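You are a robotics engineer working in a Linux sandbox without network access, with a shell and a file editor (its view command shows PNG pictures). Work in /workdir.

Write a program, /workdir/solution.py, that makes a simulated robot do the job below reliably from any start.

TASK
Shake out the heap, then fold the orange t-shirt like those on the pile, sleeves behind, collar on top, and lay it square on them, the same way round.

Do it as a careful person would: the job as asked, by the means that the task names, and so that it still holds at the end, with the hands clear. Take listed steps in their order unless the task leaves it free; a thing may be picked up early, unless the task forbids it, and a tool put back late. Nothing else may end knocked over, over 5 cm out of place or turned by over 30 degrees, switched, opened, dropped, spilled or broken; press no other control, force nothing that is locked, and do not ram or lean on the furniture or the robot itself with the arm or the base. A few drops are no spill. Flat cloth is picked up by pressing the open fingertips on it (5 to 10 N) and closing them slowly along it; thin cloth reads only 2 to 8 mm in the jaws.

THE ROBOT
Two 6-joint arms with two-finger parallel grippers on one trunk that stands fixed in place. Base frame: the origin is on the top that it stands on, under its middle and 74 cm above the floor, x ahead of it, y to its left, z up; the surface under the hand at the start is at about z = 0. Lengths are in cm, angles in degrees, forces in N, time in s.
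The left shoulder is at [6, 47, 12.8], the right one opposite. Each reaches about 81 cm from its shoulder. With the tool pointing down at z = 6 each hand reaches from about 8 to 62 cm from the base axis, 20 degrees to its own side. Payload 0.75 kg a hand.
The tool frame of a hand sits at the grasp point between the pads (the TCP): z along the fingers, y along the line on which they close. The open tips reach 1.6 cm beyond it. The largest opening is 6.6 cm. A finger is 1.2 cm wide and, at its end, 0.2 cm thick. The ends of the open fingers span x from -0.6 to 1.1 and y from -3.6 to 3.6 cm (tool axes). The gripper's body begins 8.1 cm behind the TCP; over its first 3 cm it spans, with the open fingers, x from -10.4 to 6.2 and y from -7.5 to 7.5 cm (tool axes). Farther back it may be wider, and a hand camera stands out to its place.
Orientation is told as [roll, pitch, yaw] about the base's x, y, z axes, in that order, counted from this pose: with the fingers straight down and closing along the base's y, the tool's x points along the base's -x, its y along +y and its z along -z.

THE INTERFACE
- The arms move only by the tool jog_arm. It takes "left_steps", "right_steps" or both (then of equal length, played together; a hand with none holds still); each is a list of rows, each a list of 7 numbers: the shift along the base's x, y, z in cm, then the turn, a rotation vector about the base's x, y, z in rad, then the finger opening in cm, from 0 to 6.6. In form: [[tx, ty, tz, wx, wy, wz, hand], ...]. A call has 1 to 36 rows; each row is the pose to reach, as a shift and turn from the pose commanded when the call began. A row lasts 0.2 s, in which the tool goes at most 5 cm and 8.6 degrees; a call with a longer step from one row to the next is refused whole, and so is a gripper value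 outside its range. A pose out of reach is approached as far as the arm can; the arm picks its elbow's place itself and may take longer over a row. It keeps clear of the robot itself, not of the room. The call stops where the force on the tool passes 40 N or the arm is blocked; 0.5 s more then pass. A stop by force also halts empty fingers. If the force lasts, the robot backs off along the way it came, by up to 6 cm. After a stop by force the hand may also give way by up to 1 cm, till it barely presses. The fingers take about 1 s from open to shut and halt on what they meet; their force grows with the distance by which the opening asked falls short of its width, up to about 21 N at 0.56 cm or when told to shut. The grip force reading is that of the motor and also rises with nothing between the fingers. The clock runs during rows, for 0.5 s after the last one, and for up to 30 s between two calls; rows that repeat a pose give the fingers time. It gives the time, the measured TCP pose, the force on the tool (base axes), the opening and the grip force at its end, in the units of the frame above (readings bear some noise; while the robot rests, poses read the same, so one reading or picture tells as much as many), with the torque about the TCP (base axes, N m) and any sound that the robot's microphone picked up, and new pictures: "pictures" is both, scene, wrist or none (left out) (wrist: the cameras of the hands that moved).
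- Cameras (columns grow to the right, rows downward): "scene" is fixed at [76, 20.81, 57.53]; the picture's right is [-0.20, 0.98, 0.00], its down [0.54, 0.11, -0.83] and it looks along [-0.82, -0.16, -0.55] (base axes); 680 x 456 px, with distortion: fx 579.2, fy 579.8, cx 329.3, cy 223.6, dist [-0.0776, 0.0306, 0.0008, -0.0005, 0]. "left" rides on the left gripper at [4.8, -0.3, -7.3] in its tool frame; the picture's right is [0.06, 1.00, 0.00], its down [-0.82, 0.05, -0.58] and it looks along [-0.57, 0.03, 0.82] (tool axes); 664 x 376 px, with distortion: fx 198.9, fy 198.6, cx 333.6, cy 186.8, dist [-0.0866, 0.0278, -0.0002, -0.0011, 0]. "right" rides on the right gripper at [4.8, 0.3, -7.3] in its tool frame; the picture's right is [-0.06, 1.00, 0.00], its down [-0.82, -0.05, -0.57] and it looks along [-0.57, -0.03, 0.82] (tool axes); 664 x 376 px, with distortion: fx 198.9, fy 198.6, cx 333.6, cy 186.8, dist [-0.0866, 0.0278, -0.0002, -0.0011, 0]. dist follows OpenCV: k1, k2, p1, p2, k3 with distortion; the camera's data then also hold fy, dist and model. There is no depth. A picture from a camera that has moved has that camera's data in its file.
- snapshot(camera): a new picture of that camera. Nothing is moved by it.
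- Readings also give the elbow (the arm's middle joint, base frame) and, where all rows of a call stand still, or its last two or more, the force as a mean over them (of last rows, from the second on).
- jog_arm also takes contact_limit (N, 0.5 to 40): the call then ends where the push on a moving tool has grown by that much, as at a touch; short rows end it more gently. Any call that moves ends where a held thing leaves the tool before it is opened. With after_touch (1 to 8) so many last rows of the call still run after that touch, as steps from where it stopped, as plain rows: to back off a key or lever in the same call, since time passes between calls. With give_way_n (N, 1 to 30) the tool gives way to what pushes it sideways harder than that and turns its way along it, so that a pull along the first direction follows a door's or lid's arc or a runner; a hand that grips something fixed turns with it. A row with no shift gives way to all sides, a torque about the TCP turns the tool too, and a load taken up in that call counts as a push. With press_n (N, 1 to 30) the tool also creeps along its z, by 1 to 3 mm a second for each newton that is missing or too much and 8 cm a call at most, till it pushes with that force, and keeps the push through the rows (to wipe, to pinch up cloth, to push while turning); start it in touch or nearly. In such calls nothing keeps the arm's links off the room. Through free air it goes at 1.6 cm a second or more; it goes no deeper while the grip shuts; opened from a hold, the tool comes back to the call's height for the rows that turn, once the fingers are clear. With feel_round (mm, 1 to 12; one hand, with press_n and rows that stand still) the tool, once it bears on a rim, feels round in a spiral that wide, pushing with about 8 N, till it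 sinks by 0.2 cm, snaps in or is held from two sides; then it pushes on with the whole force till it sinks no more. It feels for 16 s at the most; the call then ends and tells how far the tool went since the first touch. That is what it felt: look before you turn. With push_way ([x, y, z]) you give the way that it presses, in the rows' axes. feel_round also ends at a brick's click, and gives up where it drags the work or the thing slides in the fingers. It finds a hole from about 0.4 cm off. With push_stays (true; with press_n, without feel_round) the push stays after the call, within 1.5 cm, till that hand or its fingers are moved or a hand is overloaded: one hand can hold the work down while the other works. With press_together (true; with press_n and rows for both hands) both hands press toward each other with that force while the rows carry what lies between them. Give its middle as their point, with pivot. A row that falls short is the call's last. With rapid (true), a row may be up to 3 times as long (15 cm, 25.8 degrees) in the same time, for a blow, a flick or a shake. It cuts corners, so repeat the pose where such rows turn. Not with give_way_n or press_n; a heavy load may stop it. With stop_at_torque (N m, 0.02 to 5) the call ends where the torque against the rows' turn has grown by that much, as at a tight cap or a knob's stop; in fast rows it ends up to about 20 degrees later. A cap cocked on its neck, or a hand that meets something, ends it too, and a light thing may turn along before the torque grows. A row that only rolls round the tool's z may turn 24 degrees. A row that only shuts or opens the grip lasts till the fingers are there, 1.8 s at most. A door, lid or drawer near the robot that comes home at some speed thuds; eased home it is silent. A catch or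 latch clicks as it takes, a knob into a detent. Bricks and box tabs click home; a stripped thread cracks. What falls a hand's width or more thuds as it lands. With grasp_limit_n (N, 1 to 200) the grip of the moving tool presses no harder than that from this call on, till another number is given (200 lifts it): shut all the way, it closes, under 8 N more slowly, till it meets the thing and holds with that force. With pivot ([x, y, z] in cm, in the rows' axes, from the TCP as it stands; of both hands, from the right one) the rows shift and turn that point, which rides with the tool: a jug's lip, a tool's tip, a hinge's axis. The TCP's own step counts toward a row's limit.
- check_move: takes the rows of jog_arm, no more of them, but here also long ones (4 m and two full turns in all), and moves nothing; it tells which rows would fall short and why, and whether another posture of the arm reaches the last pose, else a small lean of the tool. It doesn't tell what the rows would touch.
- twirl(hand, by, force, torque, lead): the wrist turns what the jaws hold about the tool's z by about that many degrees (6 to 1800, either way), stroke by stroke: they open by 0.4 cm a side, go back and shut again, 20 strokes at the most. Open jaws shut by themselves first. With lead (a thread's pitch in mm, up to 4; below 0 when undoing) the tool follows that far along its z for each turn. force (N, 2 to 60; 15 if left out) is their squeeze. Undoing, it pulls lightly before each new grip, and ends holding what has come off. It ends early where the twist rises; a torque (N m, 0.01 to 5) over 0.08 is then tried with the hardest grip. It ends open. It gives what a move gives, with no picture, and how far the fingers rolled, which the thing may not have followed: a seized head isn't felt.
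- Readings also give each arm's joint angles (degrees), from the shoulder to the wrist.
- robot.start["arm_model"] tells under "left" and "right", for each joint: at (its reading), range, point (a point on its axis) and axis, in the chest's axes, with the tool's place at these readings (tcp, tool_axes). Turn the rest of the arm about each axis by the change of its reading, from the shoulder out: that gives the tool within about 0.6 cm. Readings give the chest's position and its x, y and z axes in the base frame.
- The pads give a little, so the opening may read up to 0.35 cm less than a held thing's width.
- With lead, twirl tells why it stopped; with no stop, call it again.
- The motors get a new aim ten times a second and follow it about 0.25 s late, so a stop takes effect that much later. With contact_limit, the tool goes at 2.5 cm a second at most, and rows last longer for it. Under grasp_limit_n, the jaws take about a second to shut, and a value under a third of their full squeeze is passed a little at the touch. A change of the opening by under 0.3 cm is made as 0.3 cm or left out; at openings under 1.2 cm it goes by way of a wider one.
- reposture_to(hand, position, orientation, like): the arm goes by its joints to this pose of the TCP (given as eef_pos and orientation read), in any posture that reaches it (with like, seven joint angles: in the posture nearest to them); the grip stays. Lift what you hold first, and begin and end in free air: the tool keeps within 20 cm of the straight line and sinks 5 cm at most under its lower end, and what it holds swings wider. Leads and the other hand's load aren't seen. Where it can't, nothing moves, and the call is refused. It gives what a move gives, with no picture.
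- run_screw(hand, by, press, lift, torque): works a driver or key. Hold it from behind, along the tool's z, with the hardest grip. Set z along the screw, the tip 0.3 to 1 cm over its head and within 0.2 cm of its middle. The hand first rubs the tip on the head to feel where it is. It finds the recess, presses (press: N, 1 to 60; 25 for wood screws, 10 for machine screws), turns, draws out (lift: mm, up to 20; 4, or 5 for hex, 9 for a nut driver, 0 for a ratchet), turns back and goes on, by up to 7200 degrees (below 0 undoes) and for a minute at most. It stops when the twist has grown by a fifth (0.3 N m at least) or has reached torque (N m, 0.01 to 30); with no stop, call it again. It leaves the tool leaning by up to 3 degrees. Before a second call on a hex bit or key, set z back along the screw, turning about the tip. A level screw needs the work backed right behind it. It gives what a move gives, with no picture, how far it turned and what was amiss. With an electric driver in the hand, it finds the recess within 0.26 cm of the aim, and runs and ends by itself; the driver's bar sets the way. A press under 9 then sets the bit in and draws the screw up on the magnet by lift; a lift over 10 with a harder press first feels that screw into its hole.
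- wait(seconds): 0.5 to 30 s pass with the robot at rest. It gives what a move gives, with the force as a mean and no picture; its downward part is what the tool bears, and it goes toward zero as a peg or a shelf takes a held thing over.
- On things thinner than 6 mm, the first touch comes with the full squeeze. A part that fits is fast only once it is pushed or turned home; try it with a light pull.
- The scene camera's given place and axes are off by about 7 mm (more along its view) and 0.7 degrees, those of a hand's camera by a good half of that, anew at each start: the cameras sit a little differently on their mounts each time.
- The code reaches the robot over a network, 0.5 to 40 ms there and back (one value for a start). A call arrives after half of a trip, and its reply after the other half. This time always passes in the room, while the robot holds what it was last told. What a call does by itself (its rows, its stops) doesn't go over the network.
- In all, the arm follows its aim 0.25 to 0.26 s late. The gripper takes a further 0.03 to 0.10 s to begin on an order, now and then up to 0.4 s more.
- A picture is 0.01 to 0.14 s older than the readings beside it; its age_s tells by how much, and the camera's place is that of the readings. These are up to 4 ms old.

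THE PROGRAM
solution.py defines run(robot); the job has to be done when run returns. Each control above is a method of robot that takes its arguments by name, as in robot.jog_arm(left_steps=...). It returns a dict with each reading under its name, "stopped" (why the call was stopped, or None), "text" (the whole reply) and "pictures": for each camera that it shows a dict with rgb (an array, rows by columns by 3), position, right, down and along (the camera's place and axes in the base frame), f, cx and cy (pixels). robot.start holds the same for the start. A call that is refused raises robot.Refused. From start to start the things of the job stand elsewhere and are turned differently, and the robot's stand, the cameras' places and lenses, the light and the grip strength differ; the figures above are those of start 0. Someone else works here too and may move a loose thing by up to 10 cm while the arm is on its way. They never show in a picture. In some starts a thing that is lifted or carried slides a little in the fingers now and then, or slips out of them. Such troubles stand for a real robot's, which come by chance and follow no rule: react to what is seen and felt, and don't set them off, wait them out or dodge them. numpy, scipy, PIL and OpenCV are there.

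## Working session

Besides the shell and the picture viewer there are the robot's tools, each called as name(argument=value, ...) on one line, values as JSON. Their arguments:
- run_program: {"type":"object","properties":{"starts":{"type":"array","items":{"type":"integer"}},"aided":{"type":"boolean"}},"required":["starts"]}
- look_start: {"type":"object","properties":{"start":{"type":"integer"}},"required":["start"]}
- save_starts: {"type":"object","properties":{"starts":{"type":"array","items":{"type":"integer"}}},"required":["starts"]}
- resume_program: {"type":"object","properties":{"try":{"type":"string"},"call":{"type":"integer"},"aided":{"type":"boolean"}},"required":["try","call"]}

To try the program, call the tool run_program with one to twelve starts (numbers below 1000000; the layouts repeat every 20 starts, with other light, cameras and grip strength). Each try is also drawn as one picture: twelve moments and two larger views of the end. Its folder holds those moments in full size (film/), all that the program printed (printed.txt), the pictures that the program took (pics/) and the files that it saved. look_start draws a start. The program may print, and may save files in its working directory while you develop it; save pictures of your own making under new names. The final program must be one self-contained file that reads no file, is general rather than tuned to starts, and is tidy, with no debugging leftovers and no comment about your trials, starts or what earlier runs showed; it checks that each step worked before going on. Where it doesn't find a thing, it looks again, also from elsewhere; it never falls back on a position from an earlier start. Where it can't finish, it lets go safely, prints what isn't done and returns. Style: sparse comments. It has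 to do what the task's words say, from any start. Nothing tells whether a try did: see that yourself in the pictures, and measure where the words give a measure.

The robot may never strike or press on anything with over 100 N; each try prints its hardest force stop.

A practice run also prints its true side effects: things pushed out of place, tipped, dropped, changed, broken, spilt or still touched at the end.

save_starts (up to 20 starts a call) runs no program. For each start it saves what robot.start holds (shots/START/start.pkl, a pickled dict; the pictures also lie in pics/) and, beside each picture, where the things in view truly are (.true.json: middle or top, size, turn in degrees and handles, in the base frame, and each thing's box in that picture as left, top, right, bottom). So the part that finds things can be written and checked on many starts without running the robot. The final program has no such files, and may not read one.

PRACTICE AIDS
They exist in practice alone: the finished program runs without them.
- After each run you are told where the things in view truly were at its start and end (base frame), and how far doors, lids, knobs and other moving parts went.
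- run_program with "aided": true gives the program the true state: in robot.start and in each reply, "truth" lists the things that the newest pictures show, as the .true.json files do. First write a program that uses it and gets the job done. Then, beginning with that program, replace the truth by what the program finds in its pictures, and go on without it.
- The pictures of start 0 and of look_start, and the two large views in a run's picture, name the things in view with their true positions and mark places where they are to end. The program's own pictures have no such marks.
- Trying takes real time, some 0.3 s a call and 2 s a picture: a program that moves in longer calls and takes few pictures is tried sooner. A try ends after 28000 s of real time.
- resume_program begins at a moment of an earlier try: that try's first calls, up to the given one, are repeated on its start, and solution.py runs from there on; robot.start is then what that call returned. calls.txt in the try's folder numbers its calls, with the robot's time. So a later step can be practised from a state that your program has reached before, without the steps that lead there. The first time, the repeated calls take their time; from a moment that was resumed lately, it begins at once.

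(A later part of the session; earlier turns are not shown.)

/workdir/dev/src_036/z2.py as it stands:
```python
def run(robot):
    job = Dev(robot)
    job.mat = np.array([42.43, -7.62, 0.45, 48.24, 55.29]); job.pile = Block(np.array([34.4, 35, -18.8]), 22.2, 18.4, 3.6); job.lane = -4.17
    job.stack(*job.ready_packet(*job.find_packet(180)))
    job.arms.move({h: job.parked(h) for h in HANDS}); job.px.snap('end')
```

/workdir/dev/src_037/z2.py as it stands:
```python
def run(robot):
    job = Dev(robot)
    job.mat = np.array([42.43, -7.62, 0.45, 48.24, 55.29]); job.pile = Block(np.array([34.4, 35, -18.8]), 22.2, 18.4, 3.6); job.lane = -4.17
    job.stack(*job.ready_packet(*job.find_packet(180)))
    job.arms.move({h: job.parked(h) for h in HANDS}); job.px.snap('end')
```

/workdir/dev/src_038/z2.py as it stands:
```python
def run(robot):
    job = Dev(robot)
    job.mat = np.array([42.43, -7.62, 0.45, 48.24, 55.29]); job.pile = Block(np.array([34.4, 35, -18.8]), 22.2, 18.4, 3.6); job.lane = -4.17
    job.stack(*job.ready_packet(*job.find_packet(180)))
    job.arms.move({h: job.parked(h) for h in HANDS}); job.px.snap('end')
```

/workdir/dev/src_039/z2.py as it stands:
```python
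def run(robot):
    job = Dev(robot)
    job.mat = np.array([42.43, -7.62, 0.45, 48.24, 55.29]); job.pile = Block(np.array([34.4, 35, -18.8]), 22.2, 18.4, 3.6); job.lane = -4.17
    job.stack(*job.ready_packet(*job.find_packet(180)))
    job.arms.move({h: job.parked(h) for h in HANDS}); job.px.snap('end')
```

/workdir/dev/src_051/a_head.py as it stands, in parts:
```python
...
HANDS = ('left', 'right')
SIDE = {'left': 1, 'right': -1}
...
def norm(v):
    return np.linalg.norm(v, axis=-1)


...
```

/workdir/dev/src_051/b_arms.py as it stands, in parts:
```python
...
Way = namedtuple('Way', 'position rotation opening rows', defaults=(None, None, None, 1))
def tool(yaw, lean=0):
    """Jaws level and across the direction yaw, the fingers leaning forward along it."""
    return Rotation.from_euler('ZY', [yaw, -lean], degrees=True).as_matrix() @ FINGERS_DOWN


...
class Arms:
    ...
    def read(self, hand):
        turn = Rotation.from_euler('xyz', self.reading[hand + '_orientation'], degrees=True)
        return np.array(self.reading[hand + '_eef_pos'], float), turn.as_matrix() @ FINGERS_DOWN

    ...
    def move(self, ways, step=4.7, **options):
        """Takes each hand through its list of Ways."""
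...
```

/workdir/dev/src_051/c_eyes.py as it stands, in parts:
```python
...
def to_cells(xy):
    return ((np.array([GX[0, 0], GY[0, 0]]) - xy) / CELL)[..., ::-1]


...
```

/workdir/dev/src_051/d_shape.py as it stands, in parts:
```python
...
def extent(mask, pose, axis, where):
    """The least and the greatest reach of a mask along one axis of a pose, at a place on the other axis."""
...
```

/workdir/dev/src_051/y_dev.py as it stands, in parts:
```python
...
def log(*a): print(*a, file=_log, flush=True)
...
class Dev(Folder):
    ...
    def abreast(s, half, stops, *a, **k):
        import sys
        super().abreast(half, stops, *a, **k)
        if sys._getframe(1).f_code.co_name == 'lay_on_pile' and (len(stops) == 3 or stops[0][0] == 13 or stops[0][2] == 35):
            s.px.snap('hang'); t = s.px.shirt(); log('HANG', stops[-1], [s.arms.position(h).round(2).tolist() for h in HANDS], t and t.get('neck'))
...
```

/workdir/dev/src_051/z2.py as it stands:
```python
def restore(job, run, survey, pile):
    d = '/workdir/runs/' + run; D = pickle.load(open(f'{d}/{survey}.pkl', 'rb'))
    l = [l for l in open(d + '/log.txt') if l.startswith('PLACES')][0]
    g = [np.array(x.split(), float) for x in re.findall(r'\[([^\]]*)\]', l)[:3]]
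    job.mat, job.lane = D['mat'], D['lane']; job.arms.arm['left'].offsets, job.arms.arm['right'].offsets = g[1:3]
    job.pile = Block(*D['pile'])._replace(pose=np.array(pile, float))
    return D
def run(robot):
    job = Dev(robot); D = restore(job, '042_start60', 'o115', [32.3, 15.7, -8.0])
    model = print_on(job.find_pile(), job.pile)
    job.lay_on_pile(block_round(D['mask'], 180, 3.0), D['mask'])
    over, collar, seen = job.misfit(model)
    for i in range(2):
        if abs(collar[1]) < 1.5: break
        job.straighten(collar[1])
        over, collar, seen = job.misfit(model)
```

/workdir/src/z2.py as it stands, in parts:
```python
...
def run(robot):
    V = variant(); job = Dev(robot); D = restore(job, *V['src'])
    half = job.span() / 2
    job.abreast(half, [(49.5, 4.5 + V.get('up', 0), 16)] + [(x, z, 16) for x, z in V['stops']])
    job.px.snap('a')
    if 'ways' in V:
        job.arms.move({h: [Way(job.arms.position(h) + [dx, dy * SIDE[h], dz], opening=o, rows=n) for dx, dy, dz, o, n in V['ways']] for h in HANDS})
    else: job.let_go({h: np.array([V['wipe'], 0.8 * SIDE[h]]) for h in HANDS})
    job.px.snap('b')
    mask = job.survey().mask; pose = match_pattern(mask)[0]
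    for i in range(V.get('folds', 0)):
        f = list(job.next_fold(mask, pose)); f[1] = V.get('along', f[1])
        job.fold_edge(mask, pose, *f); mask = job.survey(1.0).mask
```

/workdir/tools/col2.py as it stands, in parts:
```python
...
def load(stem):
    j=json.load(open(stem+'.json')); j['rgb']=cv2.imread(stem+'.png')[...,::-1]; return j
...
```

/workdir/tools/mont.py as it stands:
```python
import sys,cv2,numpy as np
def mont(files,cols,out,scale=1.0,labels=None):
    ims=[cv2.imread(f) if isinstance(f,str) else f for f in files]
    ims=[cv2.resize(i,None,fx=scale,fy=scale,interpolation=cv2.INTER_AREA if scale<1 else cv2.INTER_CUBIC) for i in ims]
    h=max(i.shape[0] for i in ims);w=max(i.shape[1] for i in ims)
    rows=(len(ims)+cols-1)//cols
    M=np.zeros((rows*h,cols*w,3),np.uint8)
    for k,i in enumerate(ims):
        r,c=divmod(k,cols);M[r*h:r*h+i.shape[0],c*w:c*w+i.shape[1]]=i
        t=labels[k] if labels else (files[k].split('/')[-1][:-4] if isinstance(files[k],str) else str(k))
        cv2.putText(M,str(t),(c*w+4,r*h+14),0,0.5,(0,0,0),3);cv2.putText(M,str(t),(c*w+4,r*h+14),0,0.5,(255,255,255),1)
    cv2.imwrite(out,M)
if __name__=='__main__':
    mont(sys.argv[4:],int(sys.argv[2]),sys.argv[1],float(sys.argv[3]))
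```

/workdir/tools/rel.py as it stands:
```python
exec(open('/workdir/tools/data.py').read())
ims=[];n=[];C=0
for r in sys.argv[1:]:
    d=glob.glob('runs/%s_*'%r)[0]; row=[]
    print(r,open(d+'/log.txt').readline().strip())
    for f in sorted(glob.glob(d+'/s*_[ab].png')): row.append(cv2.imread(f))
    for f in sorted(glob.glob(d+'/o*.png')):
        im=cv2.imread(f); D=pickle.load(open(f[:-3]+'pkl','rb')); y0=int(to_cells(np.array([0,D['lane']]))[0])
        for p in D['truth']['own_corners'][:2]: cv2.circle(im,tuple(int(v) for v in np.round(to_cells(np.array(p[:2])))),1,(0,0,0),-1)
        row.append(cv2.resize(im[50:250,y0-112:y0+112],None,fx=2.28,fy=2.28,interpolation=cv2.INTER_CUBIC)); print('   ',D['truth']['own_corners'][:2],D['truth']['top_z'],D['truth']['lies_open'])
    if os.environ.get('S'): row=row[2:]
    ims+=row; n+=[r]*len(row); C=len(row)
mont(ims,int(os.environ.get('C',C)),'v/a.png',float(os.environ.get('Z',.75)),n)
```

View /workdir/v/a.png

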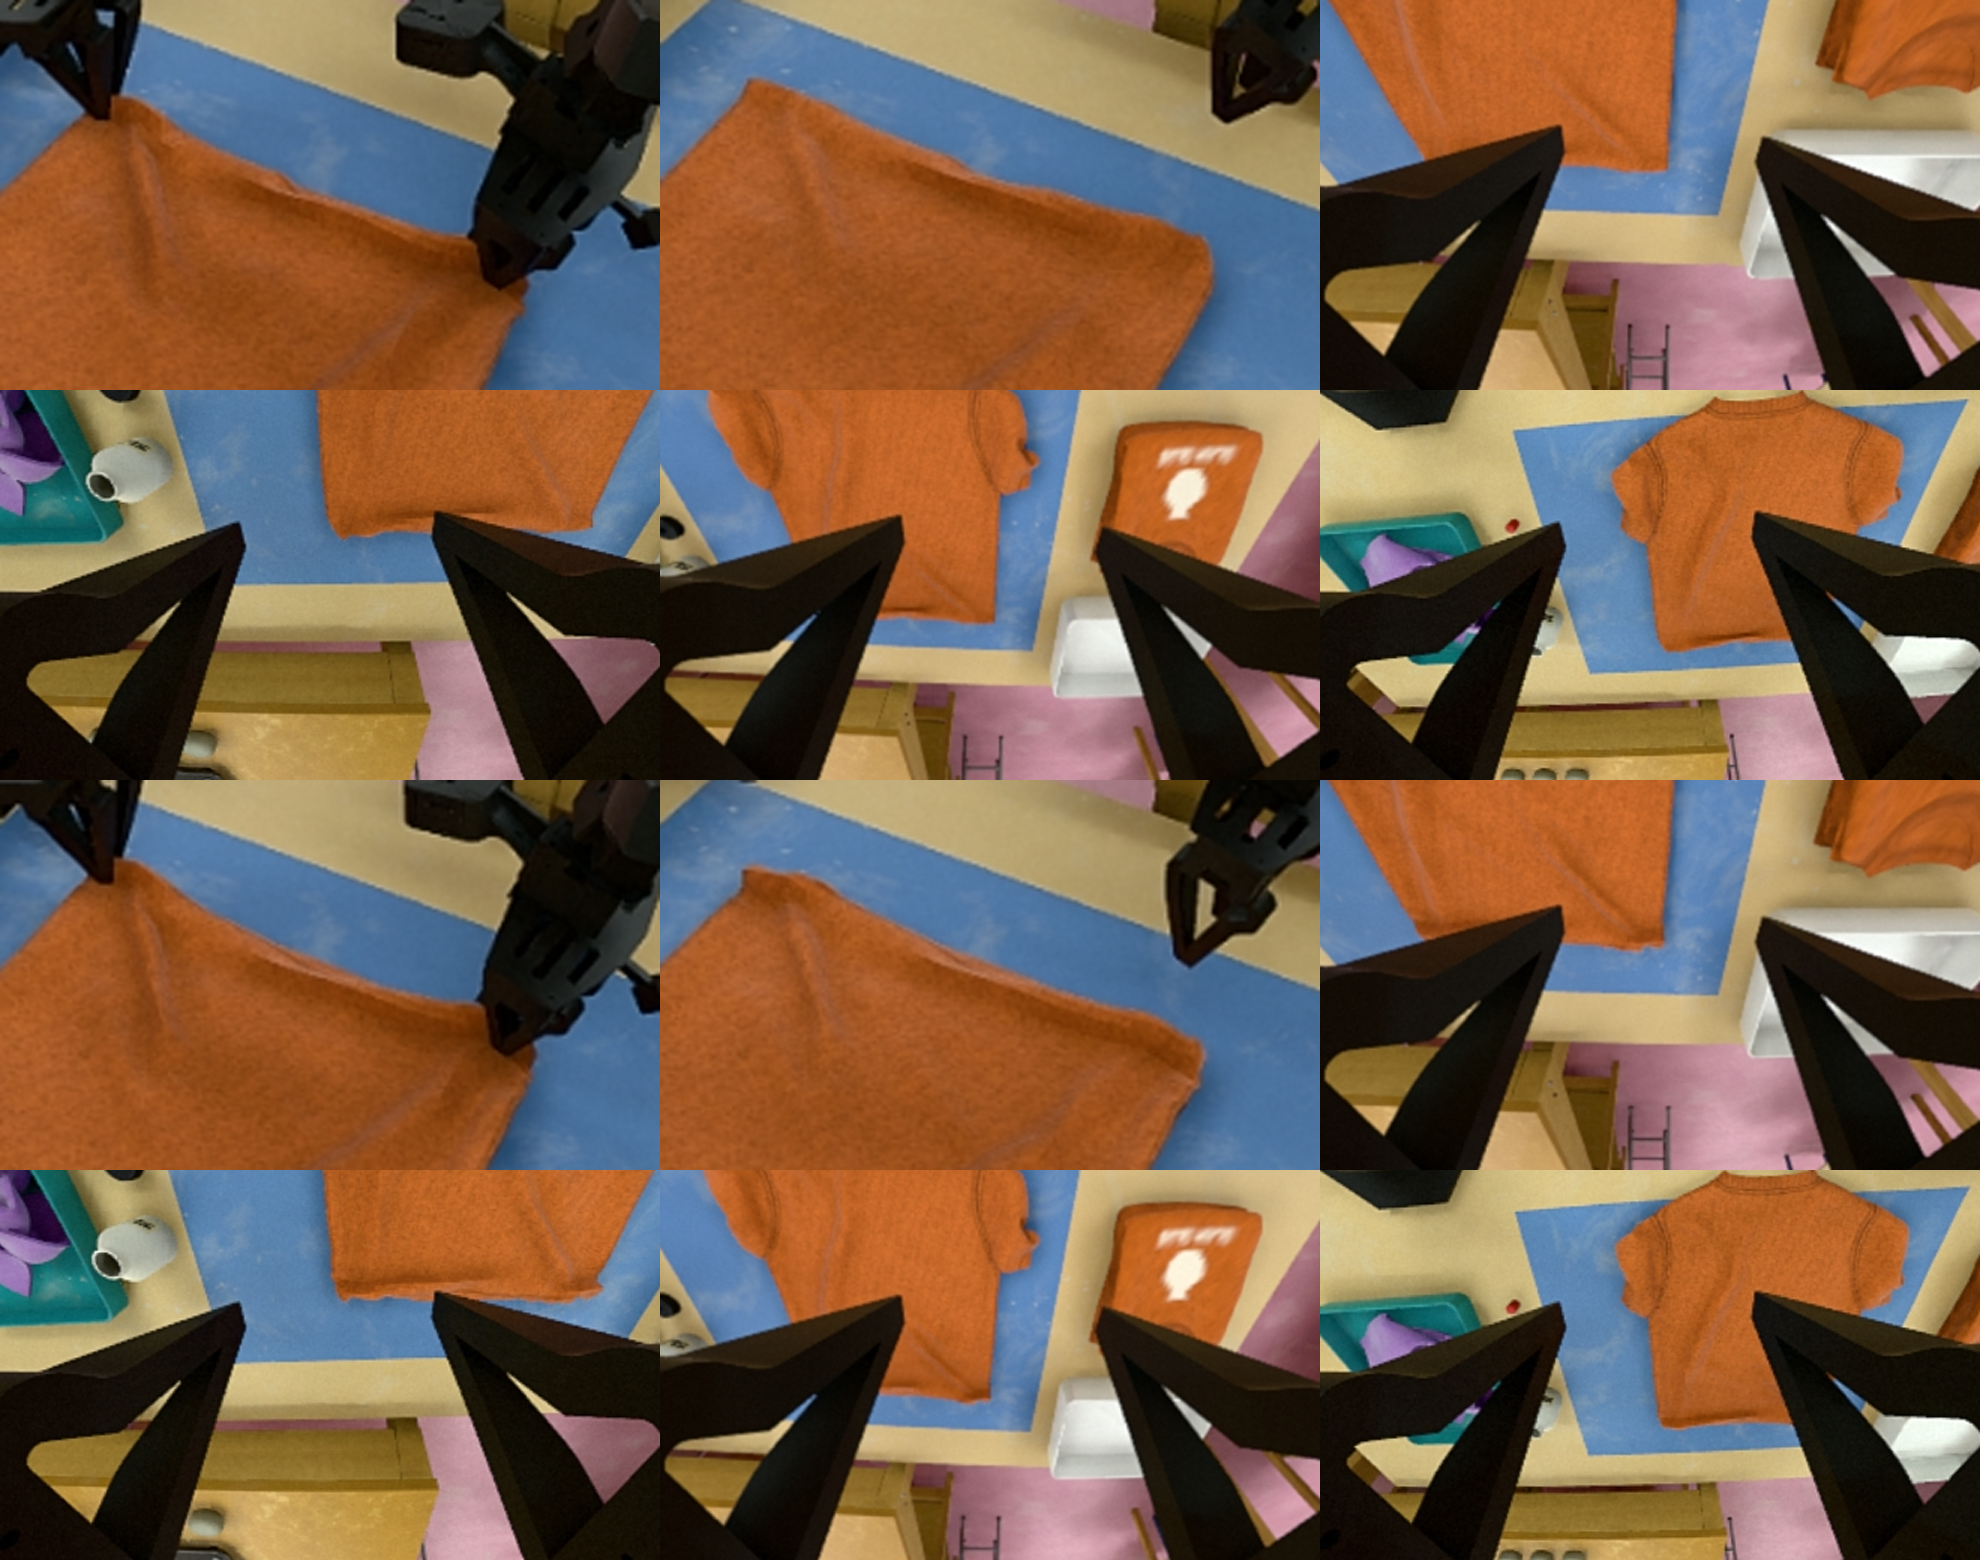

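```bash
cd /workdir && python3 - <<'E'
s=open('src/z2.py').read()
s=s.replace("""    job.abreast(half, [(49.5, 4.5 + V.get('up', 0), 16)] + [(x, z, 16) for x, z in V['stops']])
""","""    P = Rotation.from_euler('y', -V.get('pitch', 0), degrees=True).as_matrix()
    job.arms.move({h: [Way((x, job.lane + half * SIDE[h], z), P @ tool(-86 * SIDE[h], 16)) for x, z in [(49.5, 4.5 + V.get('up', 0))] + V['stops']] for h in HANDS})
""")
open('src/z2.py','w').write(s)
E
tools/build.sh z2; cat > /tmp/v.txt <<'E'
dict(src=('051_start70','o032'),pitch=40,up=1,stops=[(55.5,3.0)],wipe=4.5,folds=2)
dict(src=('051_start70','o032'),stops=[(54.5,2.4)],wipe=4.5,folds=2,along=-19)
E
```

```text
(no output)
```

resume_program(try="051_start70", call=42, aided=true)

```text
start 70: the program ran to its end; ended at 163 s after 22 calls; force stops 0; side effects: none; picture: runs/056_start70/film.png
truly, at the start (base frame, cm): orange t-shirt middle [29.2, -4.2, 3.2], its own corners (two of the hem, then the upper outer ends) [[28.3, -7.5, 0.1], [27.0, -1.7, 0.2], [27.1, 7.8, 0.1], [34.4, -8.8, 0.1]], the middle of its top edge [28.2, -2.5, 5.5], 19% lying open; trailer nozzle middle [35.0, -38.8, 1.7], turned -90.0 degrees; trailer lid middle [40.8, -38.8, 1.3], turned -90.0 degrees; nozzle cap middle [30.2, -38.8, 1.0], turned -90.0 degrees; slip trailer bottle middle [48.5, -38.8, 4.2], turned -90.0 degrees; folded orange t-shirt middle [34.6, 35.4, 3.1], turned -83.0 degrees; folded orange t-shirt middle [34.8, 35.0, 1.0], turned -86.0 degrees; purple towel middle [40.4, -55.8, 2.4], its own corners [[32.3, -57.5, 0.7], [42.9, -48.2, 0.8], [54.0, -58.1, 0.7], [34.3, -66.0, 1.0]], 30% lying open; teal tray middle [42.0, -56.5, 2.0], turned 0.0 degrees
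truly, at the end (base frame, cm): orange t-shirt middle [40.9, -2.9, 1.1], its own corners (two of the hem, then the upper outer ends) [[60.7, 1.4, 3.7], [59.1, -5.0, 1.6], [32.9, -17.9, 0.1], [32.2, 12.5, 0.1]], the middle of its top edge [21.7, -5.5, 0.2], 62% lying open; nozzle cap middle [30.2, -38.8, 1.0], turned -90.0 degrees; folded orange t-shirt middle [34.6, 35.4, 3.1], turned -83.0 degrees; trailer nozzle middle [35.0, -38.8, 1.7], turned -90.0 degrees; folded orange t-shirt middle [34.8, 35.0, 1.0], turned -86.0 degrees; trailer lid middle [40.8, -38.8, 1.3], turned -90.0 degrees
```

resume_program(try="051_start70", call=42, aided=true)

```text
start 70: the program ran to its end; ended at 163 s after 22 calls; force stops 0; side effects: none; picture: runs/057_start70/film.png
truly, at the start (base frame, cm): orange t-shirt middle [29.2, -4.2, 3.2], its own corners (two of the hem, then the upper outer ends) [[28.3, -7.5, 0.1], [27.0, -1.7, 0.2], [27.1, 7.8, 0.1], [34.4, -8.8, 0.1]], the middle of its top edge [28.2, -2.5, 5.5], 19% lying open; trailer nozzle middle [35.0, -38.8, 1.7], turned -90.0 degrees; trailer lid middle [40.8, -38.8, 1.3], turned -90.0 degrees; nozzle cap middle [30.2, -38.8, 1.0], turned -90.0 degrees; slip trailer bottle middle [48.5, -38.8, 4.2], turned -90.0 degrees; folded orange t-shirt middle [34.6, 35.4, 3.1], turned -83.0 degrees; folded orange t-shirt middle [34.8, 35.0, 1.0], turned -86.0 degrees; purple towel middle [40.4, -55.8, 2.4], its own corners [[32.3, -57.5, 0.7], [42.9, -48.2, 0.8], [54.0, -58.1, 0.7], [34.3, -66.0, 1.0]], 30% lying open; teal tray middle [42.0, -56.5, 2.0], turned 0.0 degrees
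truly, at the end (base frame, cm): orange t-shirt middle [39.2, -4.1, 0.9], its own corners (two of the hem, then the upper outer ends) [[56.9, 1.8, 5.2], [58.8, -5.0, 2.2], [29.0, -19.0, 0.1], [30.8, 12.5, 0.1]], the middle of its top edge [19.5, -5.1, 0.4], 68% lying open; nozzle cap middle [30.2, -38.8, 1.0], turned -90.0 degrees; folded orange t-shirt middle [34.6, 35.4, 3.1], turned -83.0 degrees; trailer nozzle middle [35.0, -38.8, 1.7], turned -90.0 degrees; folded orange t-shirt middle [34.8, 35.0, 1.0], turned -86.0 degrees; trailer lid middle [40.8, -38.8, 1.3], turned -90.0 degrees
```

```bash
cd /workdir && Z=.65 python3 tools/rel.py 056 057
```

```text
056 VARIANT dict(src=('051_start70','o032'),pitch=40,up=1,stops=[(55.5,3.0)],wipe=4.5,folds=2)
    [[60.3, 11.6, 0.2], [60.6, -18.1, 0.2]] 3.2 0.9
    [[60.1, 11.3, 0.2], [59.2, -6.7, 1.9]] 5.0 0.73
    [[60.7, 1.4, 3.7], [59.1, -5.0, 1.6]] 4.9 0.62
057 VARIANT dict(src=('051_start70','o032'),stops=[(54.5,2.4)],wipe=4.5,folds=2,along=-19)
    [[56.4, 11.9, 0.2], [58.1, -17.9, 0.2]] 3.3 0.88
    [[56.7, 12.1, 0.2], [58.9, -5.8, 2.6]] 4.3 0.78
    [[56.9, 1.8, 5.2], [58.8, -5.0, 2.2]] 5.3 0.68
```

View /workdir/v/a.png

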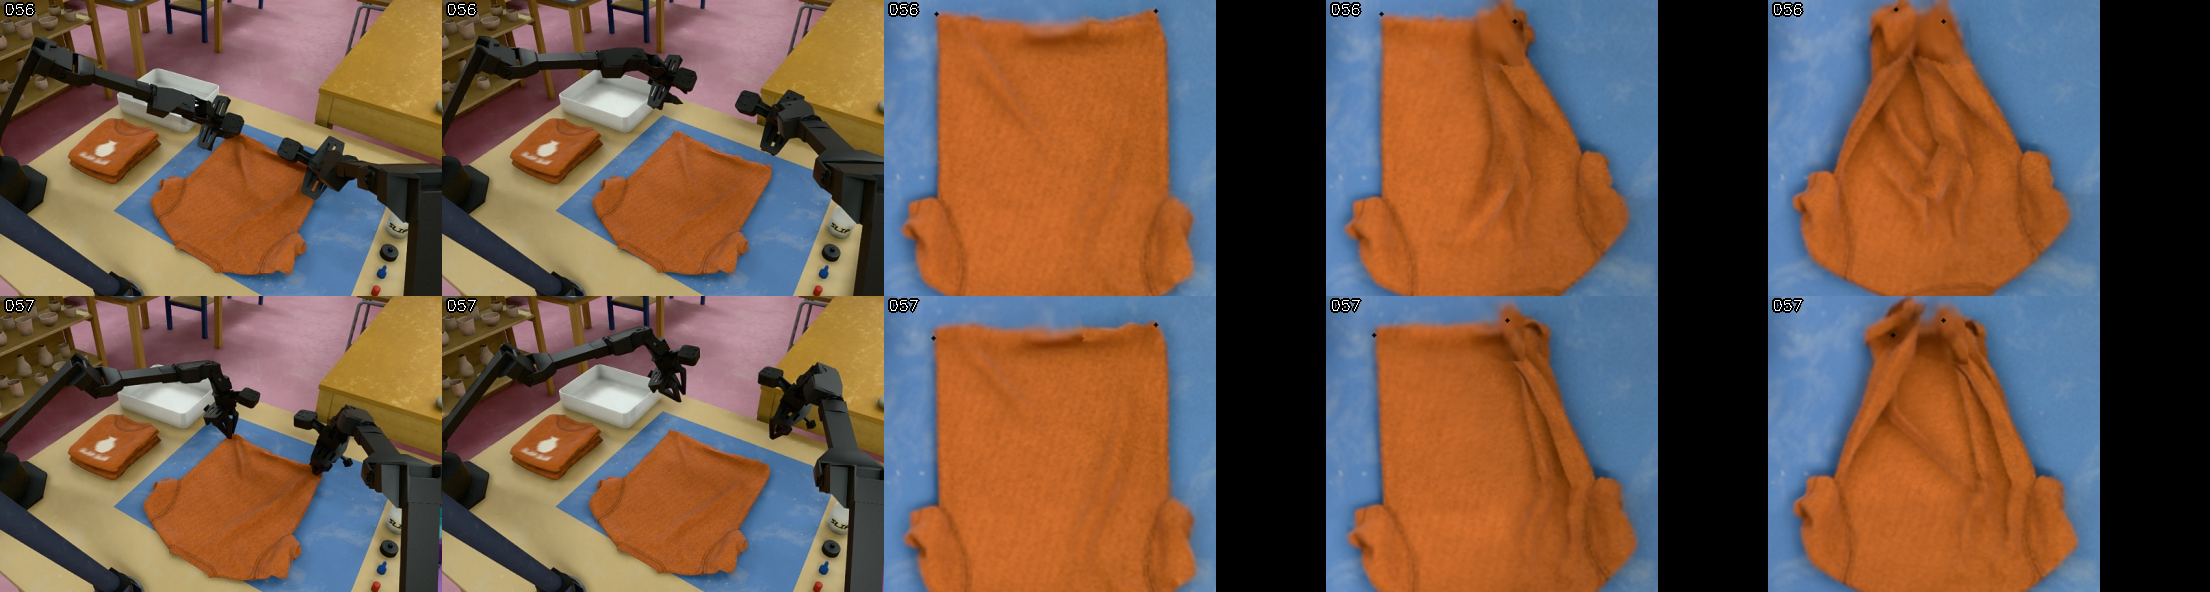

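```bash
cd /workdir && cat > /tmp/f1.py <<'E'
exec(open('/workdir/tools/data.py').read())
G={}
for d in sorted(sum([glob.glob('/workdir/runs/%s_*'%p) for p in '038 042 051'.split()],[])):
    prev=None; step=None
    for l in open(d+'/log.txt'):
        if l.startswith('STEP'): step=l.split()[2]
        m=re.match(r'#\d+ \[pinch\].* l \[([^\]]*)\].*w(\S+) \| r \[([^\]]*)\].*w(\S+)',l)
        if m: w=(float(m.group(2)),float(m.group(4)))
        if l.startswith('SURVEY') and 'score' in l:
            n=l.split()[1]; D=pickle.load(open(f'{d}/{n}.pkl','rb'))
            if step=='hem' and prev is not None:
                K0,K1=[np.array(x['truth']['own_corners']) for x in (prev,D)]
                far0=K0[:2,0].mean()>K0[2:,0].mean(); far1=K1[:2,0].mean()>K1[2:,0].mean()
                im=cv2.imread(f'{d}/{n}.png'); c=to_cells(K1[:2,:2].mean(0)).astype(int)
                t=im[max(c[1]-40,0):c[1]+40,c[0]-95:c[0]+95]
                L=norm(K1[:2,:2].mean(0)-D['truth']['neck'][:2]); e=np.ptp(extent(D['mask'],D['pose'],0,0)) if D['score']>.4 else 0
                G.setdefault((far0,far1),[]).append((t,'%s L%.0f e%.1f'%(d[-2:],L,e)))
            prev=D; step=None
ims=[];n=[]
for k,v in G.items():
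    print(k,len(v)); 
    while len(v)%9: v.append((np.zeros((80,190,3),np.uint8),''))
    ims+=[x[0] for x in v]; n+=['%d%d '%k+x[1] for x in v]
mont(ims,9,'v/a.png',1.1,n)
E
python3 /tmp/f1.py
```

```text
(np.True_, np.True_) 27
(np.True_, np.False_) 14
(np.False_, np.False_) 4
```

View /workdir/v/a.png

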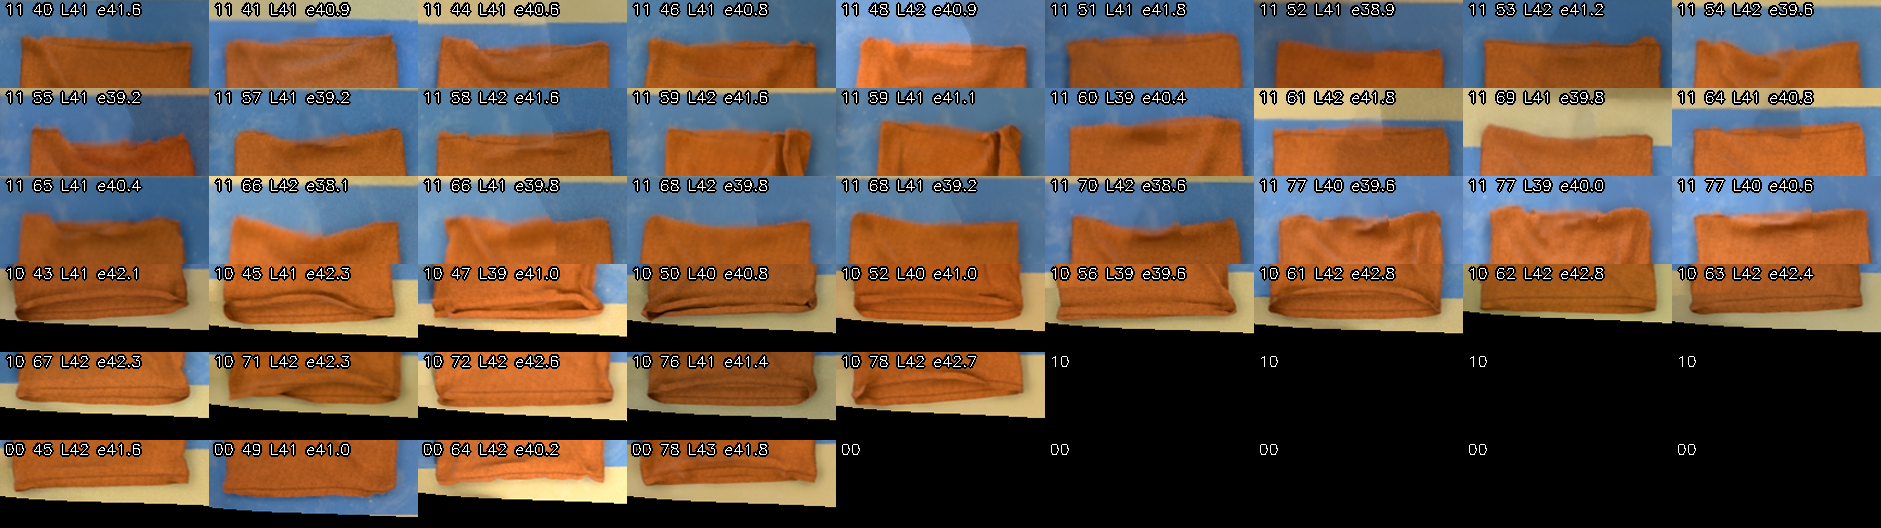

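```bash
cd /workdir && wc -l src/*.py && cat src/g_fold.py
```

```text
   75 src/a_head.py
  179 src/b_arms.py
  287 src/c_eyes.py
   94 src/d_shape.py
  291 src/e_job.py
   95 src/f_steps.py
  211 src/g_fold.py
  105 src/y_dev.py
   13 src/z1.py
   23 src/z2.py
    9 src/z3.py
 1382 total
# ---------------------------------------------------------------- folding and stacking

PRINT_BIAS = np.array([1.7, -0.4])  # the print on a soft fold lies higher than the plane on which it is measured


class Folder(Opener):
    """Folds the face-down shirt into a packet of the pile's size. Poses are headed toward the collar."""

    def fold_edge(self, mask, pose, side, along, crease, inset, height=4.0, onward=0.0):
        """Takes the shirt's edge at one place over a crease that lies this far from its middle line."""
        edge = extent(mask, pose, 1, along)[(side + 1) // 2]
        hand = 'left' if side * unit(pose[2])[0] > 0 else 'right'
        spots = place(pose, [along, edge - side * inset] + np.array([[0, 0], [0.5, -1.2 * side], [2.5, -1.4 * side]]))
        held = self.pinch([{hand: self.stance(hand, spot, pose[2], period=180)} for spot in spots], opening=4)
        along, across = within(pose, held[hand])
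        self.carry_over({hand: at(place(pose, [along + onward, 2 * side * crease - across]), height)}, 3.2)

    def next_fold(self, mask, pose):
        """What to fold in next: the hem's corners, the sleeves, then whatever still sticks out."""
        half = self.pile.width / 2
        along, across = within(pose, points(mask)).T
        for side in (1, -1):
            if (side * across[np.abs(along + 16) < 0.6] > half + 3.5).any():
                return side, -16, half + 0.2, 1.0
        for side in (1, -1):
            if (side * across[np.abs(along - 8) < 0.6] > half + 4.5).any():
                cuff = sleeve(mask, pose, side)
                return side, cuff.mean() - 1.5 if len(cuff) > 150 else 8, half + 1.0, 1.5, 4.6, 1.5
        far = np.abs(across).argmax()
        side = int(np.sign(across[far]))
        if side * across[far] > half + 2.4:
            near = (side * (across[far] - across) < 1) & (np.abs(along - along[far]) < 8)
            return side, np.median(along[near]), half, 1.0

    def fold_sides(self, mask, pose):
        for _ in range(11):
            fold = self.next_fold(mask, pose)
            if not fold:
                return mask
            with suppress(Slip):
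                self.fold_edge(mask, pose, *fold)
            mask = self.survey(1.0).mask
        raise Trouble('the sides do not stay folded')

    def take_end(self, pose, spots, opening=4, height=0.6):
        """Pinches the end that lies away from the collar with both hands, farther in if need be."""
        choices = [self.facing(*place(pose, np.add(spots, [deeper, 0]))) for deeper in (0, 0.8, 1.6, 2.4)]
        return self.pinch([touches for touches in choices if touches], opening, height)

    def fold_in_half(self, mask, angle):
        strip = block_round(mask, angle, 0)
        if not (38 < strip.length < 47 and abs(strip.width - self.pile.width - 0.7) < 3.2):
            raise Trouble('the sides are not folded neatly')
        crease = strip.length / 2 - self.pile.length - 2.2
        edges = extent(mask, strip.pose, 1, 4 - strip.length / 2)
        across = edges.mean() + np.array([-1, 1]) * max(np.ptp(edges) / 2 - 2, 6.6)
        goals = {}
        for h, spot in self.take_end(strip.pose, [[extent(mask, strip.pose, 0, b)[0] + 1.6, b] for b in across]).items():
            along, b = within(strip.pose, spot)
            goals[h] = at(place(strip.pose, [2 * crease - along, b - edges.mean()]), 4.8)
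        self.carry_over(goals, 7)
        return self.find_packet(angle)

    def find_packet(self, angle):
        mask = self.survey(1.5).mask
        packet = block_round(mask, angle, 3.0)
        if max(abs(np.subtract(packet[1:3], self.pile[1:3]) - 1.1)) > 2.7 or fill_of(mask, packet) < 0.8:
            raise Trouble('the shirt is not folded neatly')
        return packet, mask

    def slide_packet(self, packet, goal):
        """Both hands press on the packet and move it toward a pose, by a quarter turn at most."""
        d = goal[:2] - packet.pose[:2]
        turn = np.clip(wrap(goal[2] - packet.pose[2]), -90, 90) if norm(d) < 9 else 0.0
        if abs(turn) < 25:
            d[1] += np.clip(2 * d[1], -2.3, 2.3)  # the leaves shear before they slide
        stops = []
        for share in np.linspace(0, 1, int(max(abs(turn) / 10, norm(d) / 1.5)) + 2):
            angle = turn * (share - 0.5)
            stops.append({h: Touch(packet.pose[:2] + d * share + SIDE[h] * (7 + share * abs(turn) / 150) * unit(90 + angle),
                                   tool(0.7 * angle - 90 * SIDE[h], 28), 0) for h in HANDS})
        self.set_down(stops[0], 4, packet.height - 0.8)
        self.arms.move({h: [Way(rows=4)] + [Way(self.arms.position(h) + at(stop[h].point - stops[0][h].point, 0), stop[h].rotation)
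                                            for stop in stops[1:]] for h in HANDS}, press_n=3)
        self.arms.shift({h: 10 * UP for h in HANDS})
        return self.find_packet(packet.pose[2] + turn)

    def ready_packet(self, packet, mask):
        """Brings the packet clear of the pile's way, with its crease at the far end."""
        goal = np.array([31, max(-10, self.mat[1] - 8.5), 180])
        for _ in range(7):
            d = packet.pose[:2] - goal[:2]
            if abs(d[0]) < 8 and max(-4, self.mat[1] - 11 - goal[1]) < d[1] < 2.5 and abs(wrap(packet.pose[2] - 180)) < 24:
                return packet, mask
            packet, mask = self.slide_packet(packet, goal)
        raise Trouble('the folded shirt could not be turned')

    def lay_on_pile(self, packet, mask):
        """Lifts the packet by the ends of its crease and lays it on the pile with the collar's leaf up."""
        across = np.array([-1, 1]) * max(packet.width / 2 - 2.5, 6.6)
        edge = np.array([extent(mask, packet.pose, 0, b)[0] for b in across])
        spots = np.c_[0.7 * edge + 0.3 * edge.mean() + 1.3, across]
        middle = np.mean(list(self.take_end(packet.pose, spots, 5, packet.height - 1).values()), 0)
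        half, top = self.span() / 2 + 1.0, self.pile.height + 0.5
        hang = top + packet.length - 1.3
        self.abreast(half, [(-1, 9, 30), (-7, 19, 32), (-10, hang + 5, 35)],
                     np.r_[middle, wrap(packet.pose[2], 180)], step=3.5)
        self.check_grip(HANDS)
        line, end = np.r_[place(self.pile.pose, [0, -0.4]), self.pile.pose[2]], 3.4 - packet.length / 2
        self.abreast(half, [(15, hang + 4.5, 40)] * 3, line, step=3)
        # A call for each stop: every call makes up for what the hands have fallen behind.
        for stop in ((15, hang + 2.5, 40), (14.5, hang + 0.5, 40), (13, hang - 3.5, 40), (end + 14, top + 13, 35),
                     (end + 5, top + 6.5, 30), (end + 1, top + 3.8, 30), (end, top + 2.8, 30)):
            self.check_grip(HANDS)
            self.abreast(half, [stop], line, step=2.5)
        self.let_go({h: place(np.array([0, 0, line[2]]), [-3.5, SIDE[h]]) for h in HANDS})

    def misfit(self, model):
        """How far the shirt stands out over the pile, how far its collar is off, and how the stack looks."""
        self.arms.move({h: self.parked(h)[:1 if h == 'left' else 2] for h in HANDS})
        views, height = self.look_at(self.pile.pose[:2]), self.pile.height + 2
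        seen, mark = pile_in(views, height, self.pile.pose[2]), print_on(views, self.pile._replace(height=height))
        if seen and len(mark) > 0.5 * len(model):
            foot = filled(rectangle(*self.pile[:3]))
            q = within(self.pile.pose, outline(max(from_above(views, height)[0], key=lambda thing: area(thing & foot))))
            return (np.abs(q) - np.array(self.pile[1:3]) / 2).max(), collar_offset(mark, model, self.pile.length) - PRINT_BIAS, seen
        raise Trouble('the shirt lies untidily on the pile')

    def straighten(self, off):
        """Draws the collar's end of the stacked shirt back to the middle, by its leading shoulder."""
        side, pose = -np.sign(off), self.pile.pose
        touch = self.stance('left', place(pose, [7.5, 0.75 * off + 5.5 * side]), pose[2] - 90)
        self.set_down({'left': touch}, 0, self.pile.height + 2.5)
        goal = self.arms.position('left') + at(side * (min(0.7 * abs(off), 3.5) + 1) * unit(pose[2] + 90), 0)
        self.arms.move({'left': [Way(rows=6), Way(goal, rows=5), Way(rows=2)]}, press_n=2)
        self.arms.shift({'left': 10 * UP})

    def take_off_pile(self):
        spots = place(self.pile.pose, [[-6, -3], [-2, 0], [4, 3]])
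        self.shake_out('left', [self.stance('left', spot, -90, period=180, strict=0.3) for spot in spots], self.pile.height + 1.5)

    def stack(self, packet, mask):
        """Slides the pile to where both hands reach it and lays the packet on it."""
        self.arms.move({'right': self.parked('right')})
        model = print_on(self.find_pile(), self.pile)
        angle = np.clip(self.pile.pose[2], -15, -7)
        room = rectangle(np.array([0, 0, angle]), *self.pile[1:3])[:, 1].max() + 3.2
        self.slide_pile(np.array([29.5 - 0.17 * angle, GY[mask].max() + room, angle]), 1)
        self.lay_on_pile(packet, mask)
        overhang, collar, seen = self.misfit(model)
        for _ in range(3):
            if 1.5 < abs(collar[1]) < 7:
                self.straighten(collar[1])
                overhang, collar, seen = self.misfit(model)
        if overhang > (2.3 if self.arms.reading['t'] < LAST_START / 1.5 else 2.7) or np.abs(collar).max() > 2.4:
            raise Trouble('the shirt does not lie square on the pile')
        self.adopt(seen)

    def adopt(self, stack):
        """From here on the pile is known by the look of the shirt on top of it."""
        if self.home is not None:
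            self.home = np.r_[place(self.home, within(self.pile.pose, stack.pose[:2])), self.home[2]]
        self.pile = stack

    def fold(self):
        try:
            mask, pose = self.open_out()
        except Lost:
            self.take_off_pile()
            mask, pose = self.open_out()
        strip = self.fold_sides(mask, pose)
        self.stack(*self.ready_packet(*self.fold_in_half(strip, pose[2])))

    def put_pile_back(self):
        """Slides the pile home, with a gap left to the foot of the left arm."""
        def gap(pose):
            return norm(resample(rectangle(pose, *self.pile[1:3]), 0.5) - foot).min()

        def at_home(pose):
            return norm(pose[:2] - self.home[:2]) < 3.3 and abs(wrap(pose[2] - self.home[2])) < 17 and gap(pose) > 11

        foot = SHOULDER['left'][:2]
        if self.home is not None:
            aside = np.clip(12.5 - gap(self.home), 0, 2.2) * unit(heading(self.home[:2] - foot))
            self.find_pile()
            self.slide_pile(self.home + [*aside, 0], -1, at_home)
        self.arms.move({h: self.parked(h) for h in HANDS})

    def attempt(self, step, tries):
        """Tries a step till it works; gives what went wrong last if it never does."""
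        for _ in range(tries):
            try:
                return step()
            except Trouble as trouble:
                problem = trouble
                self.put_down()
            if self.arms.reading['t'] > LAST_START and step == self.fold:
                break
        return problem

    def work(self):
        problem = self.attempt(self.find_places, 3) or self.attempt(self.fold, 20)
        if problem:
            print(f'Not done: the shirt is not folded and laid square on the pile ({problem}).')
        problem = self.attempt(self.put_pile_back, 3)
        if problem:
            print(f'Not done: the pile is not back in its place ({problem}).')


def run(robot):
    Folder(robot).work()
```

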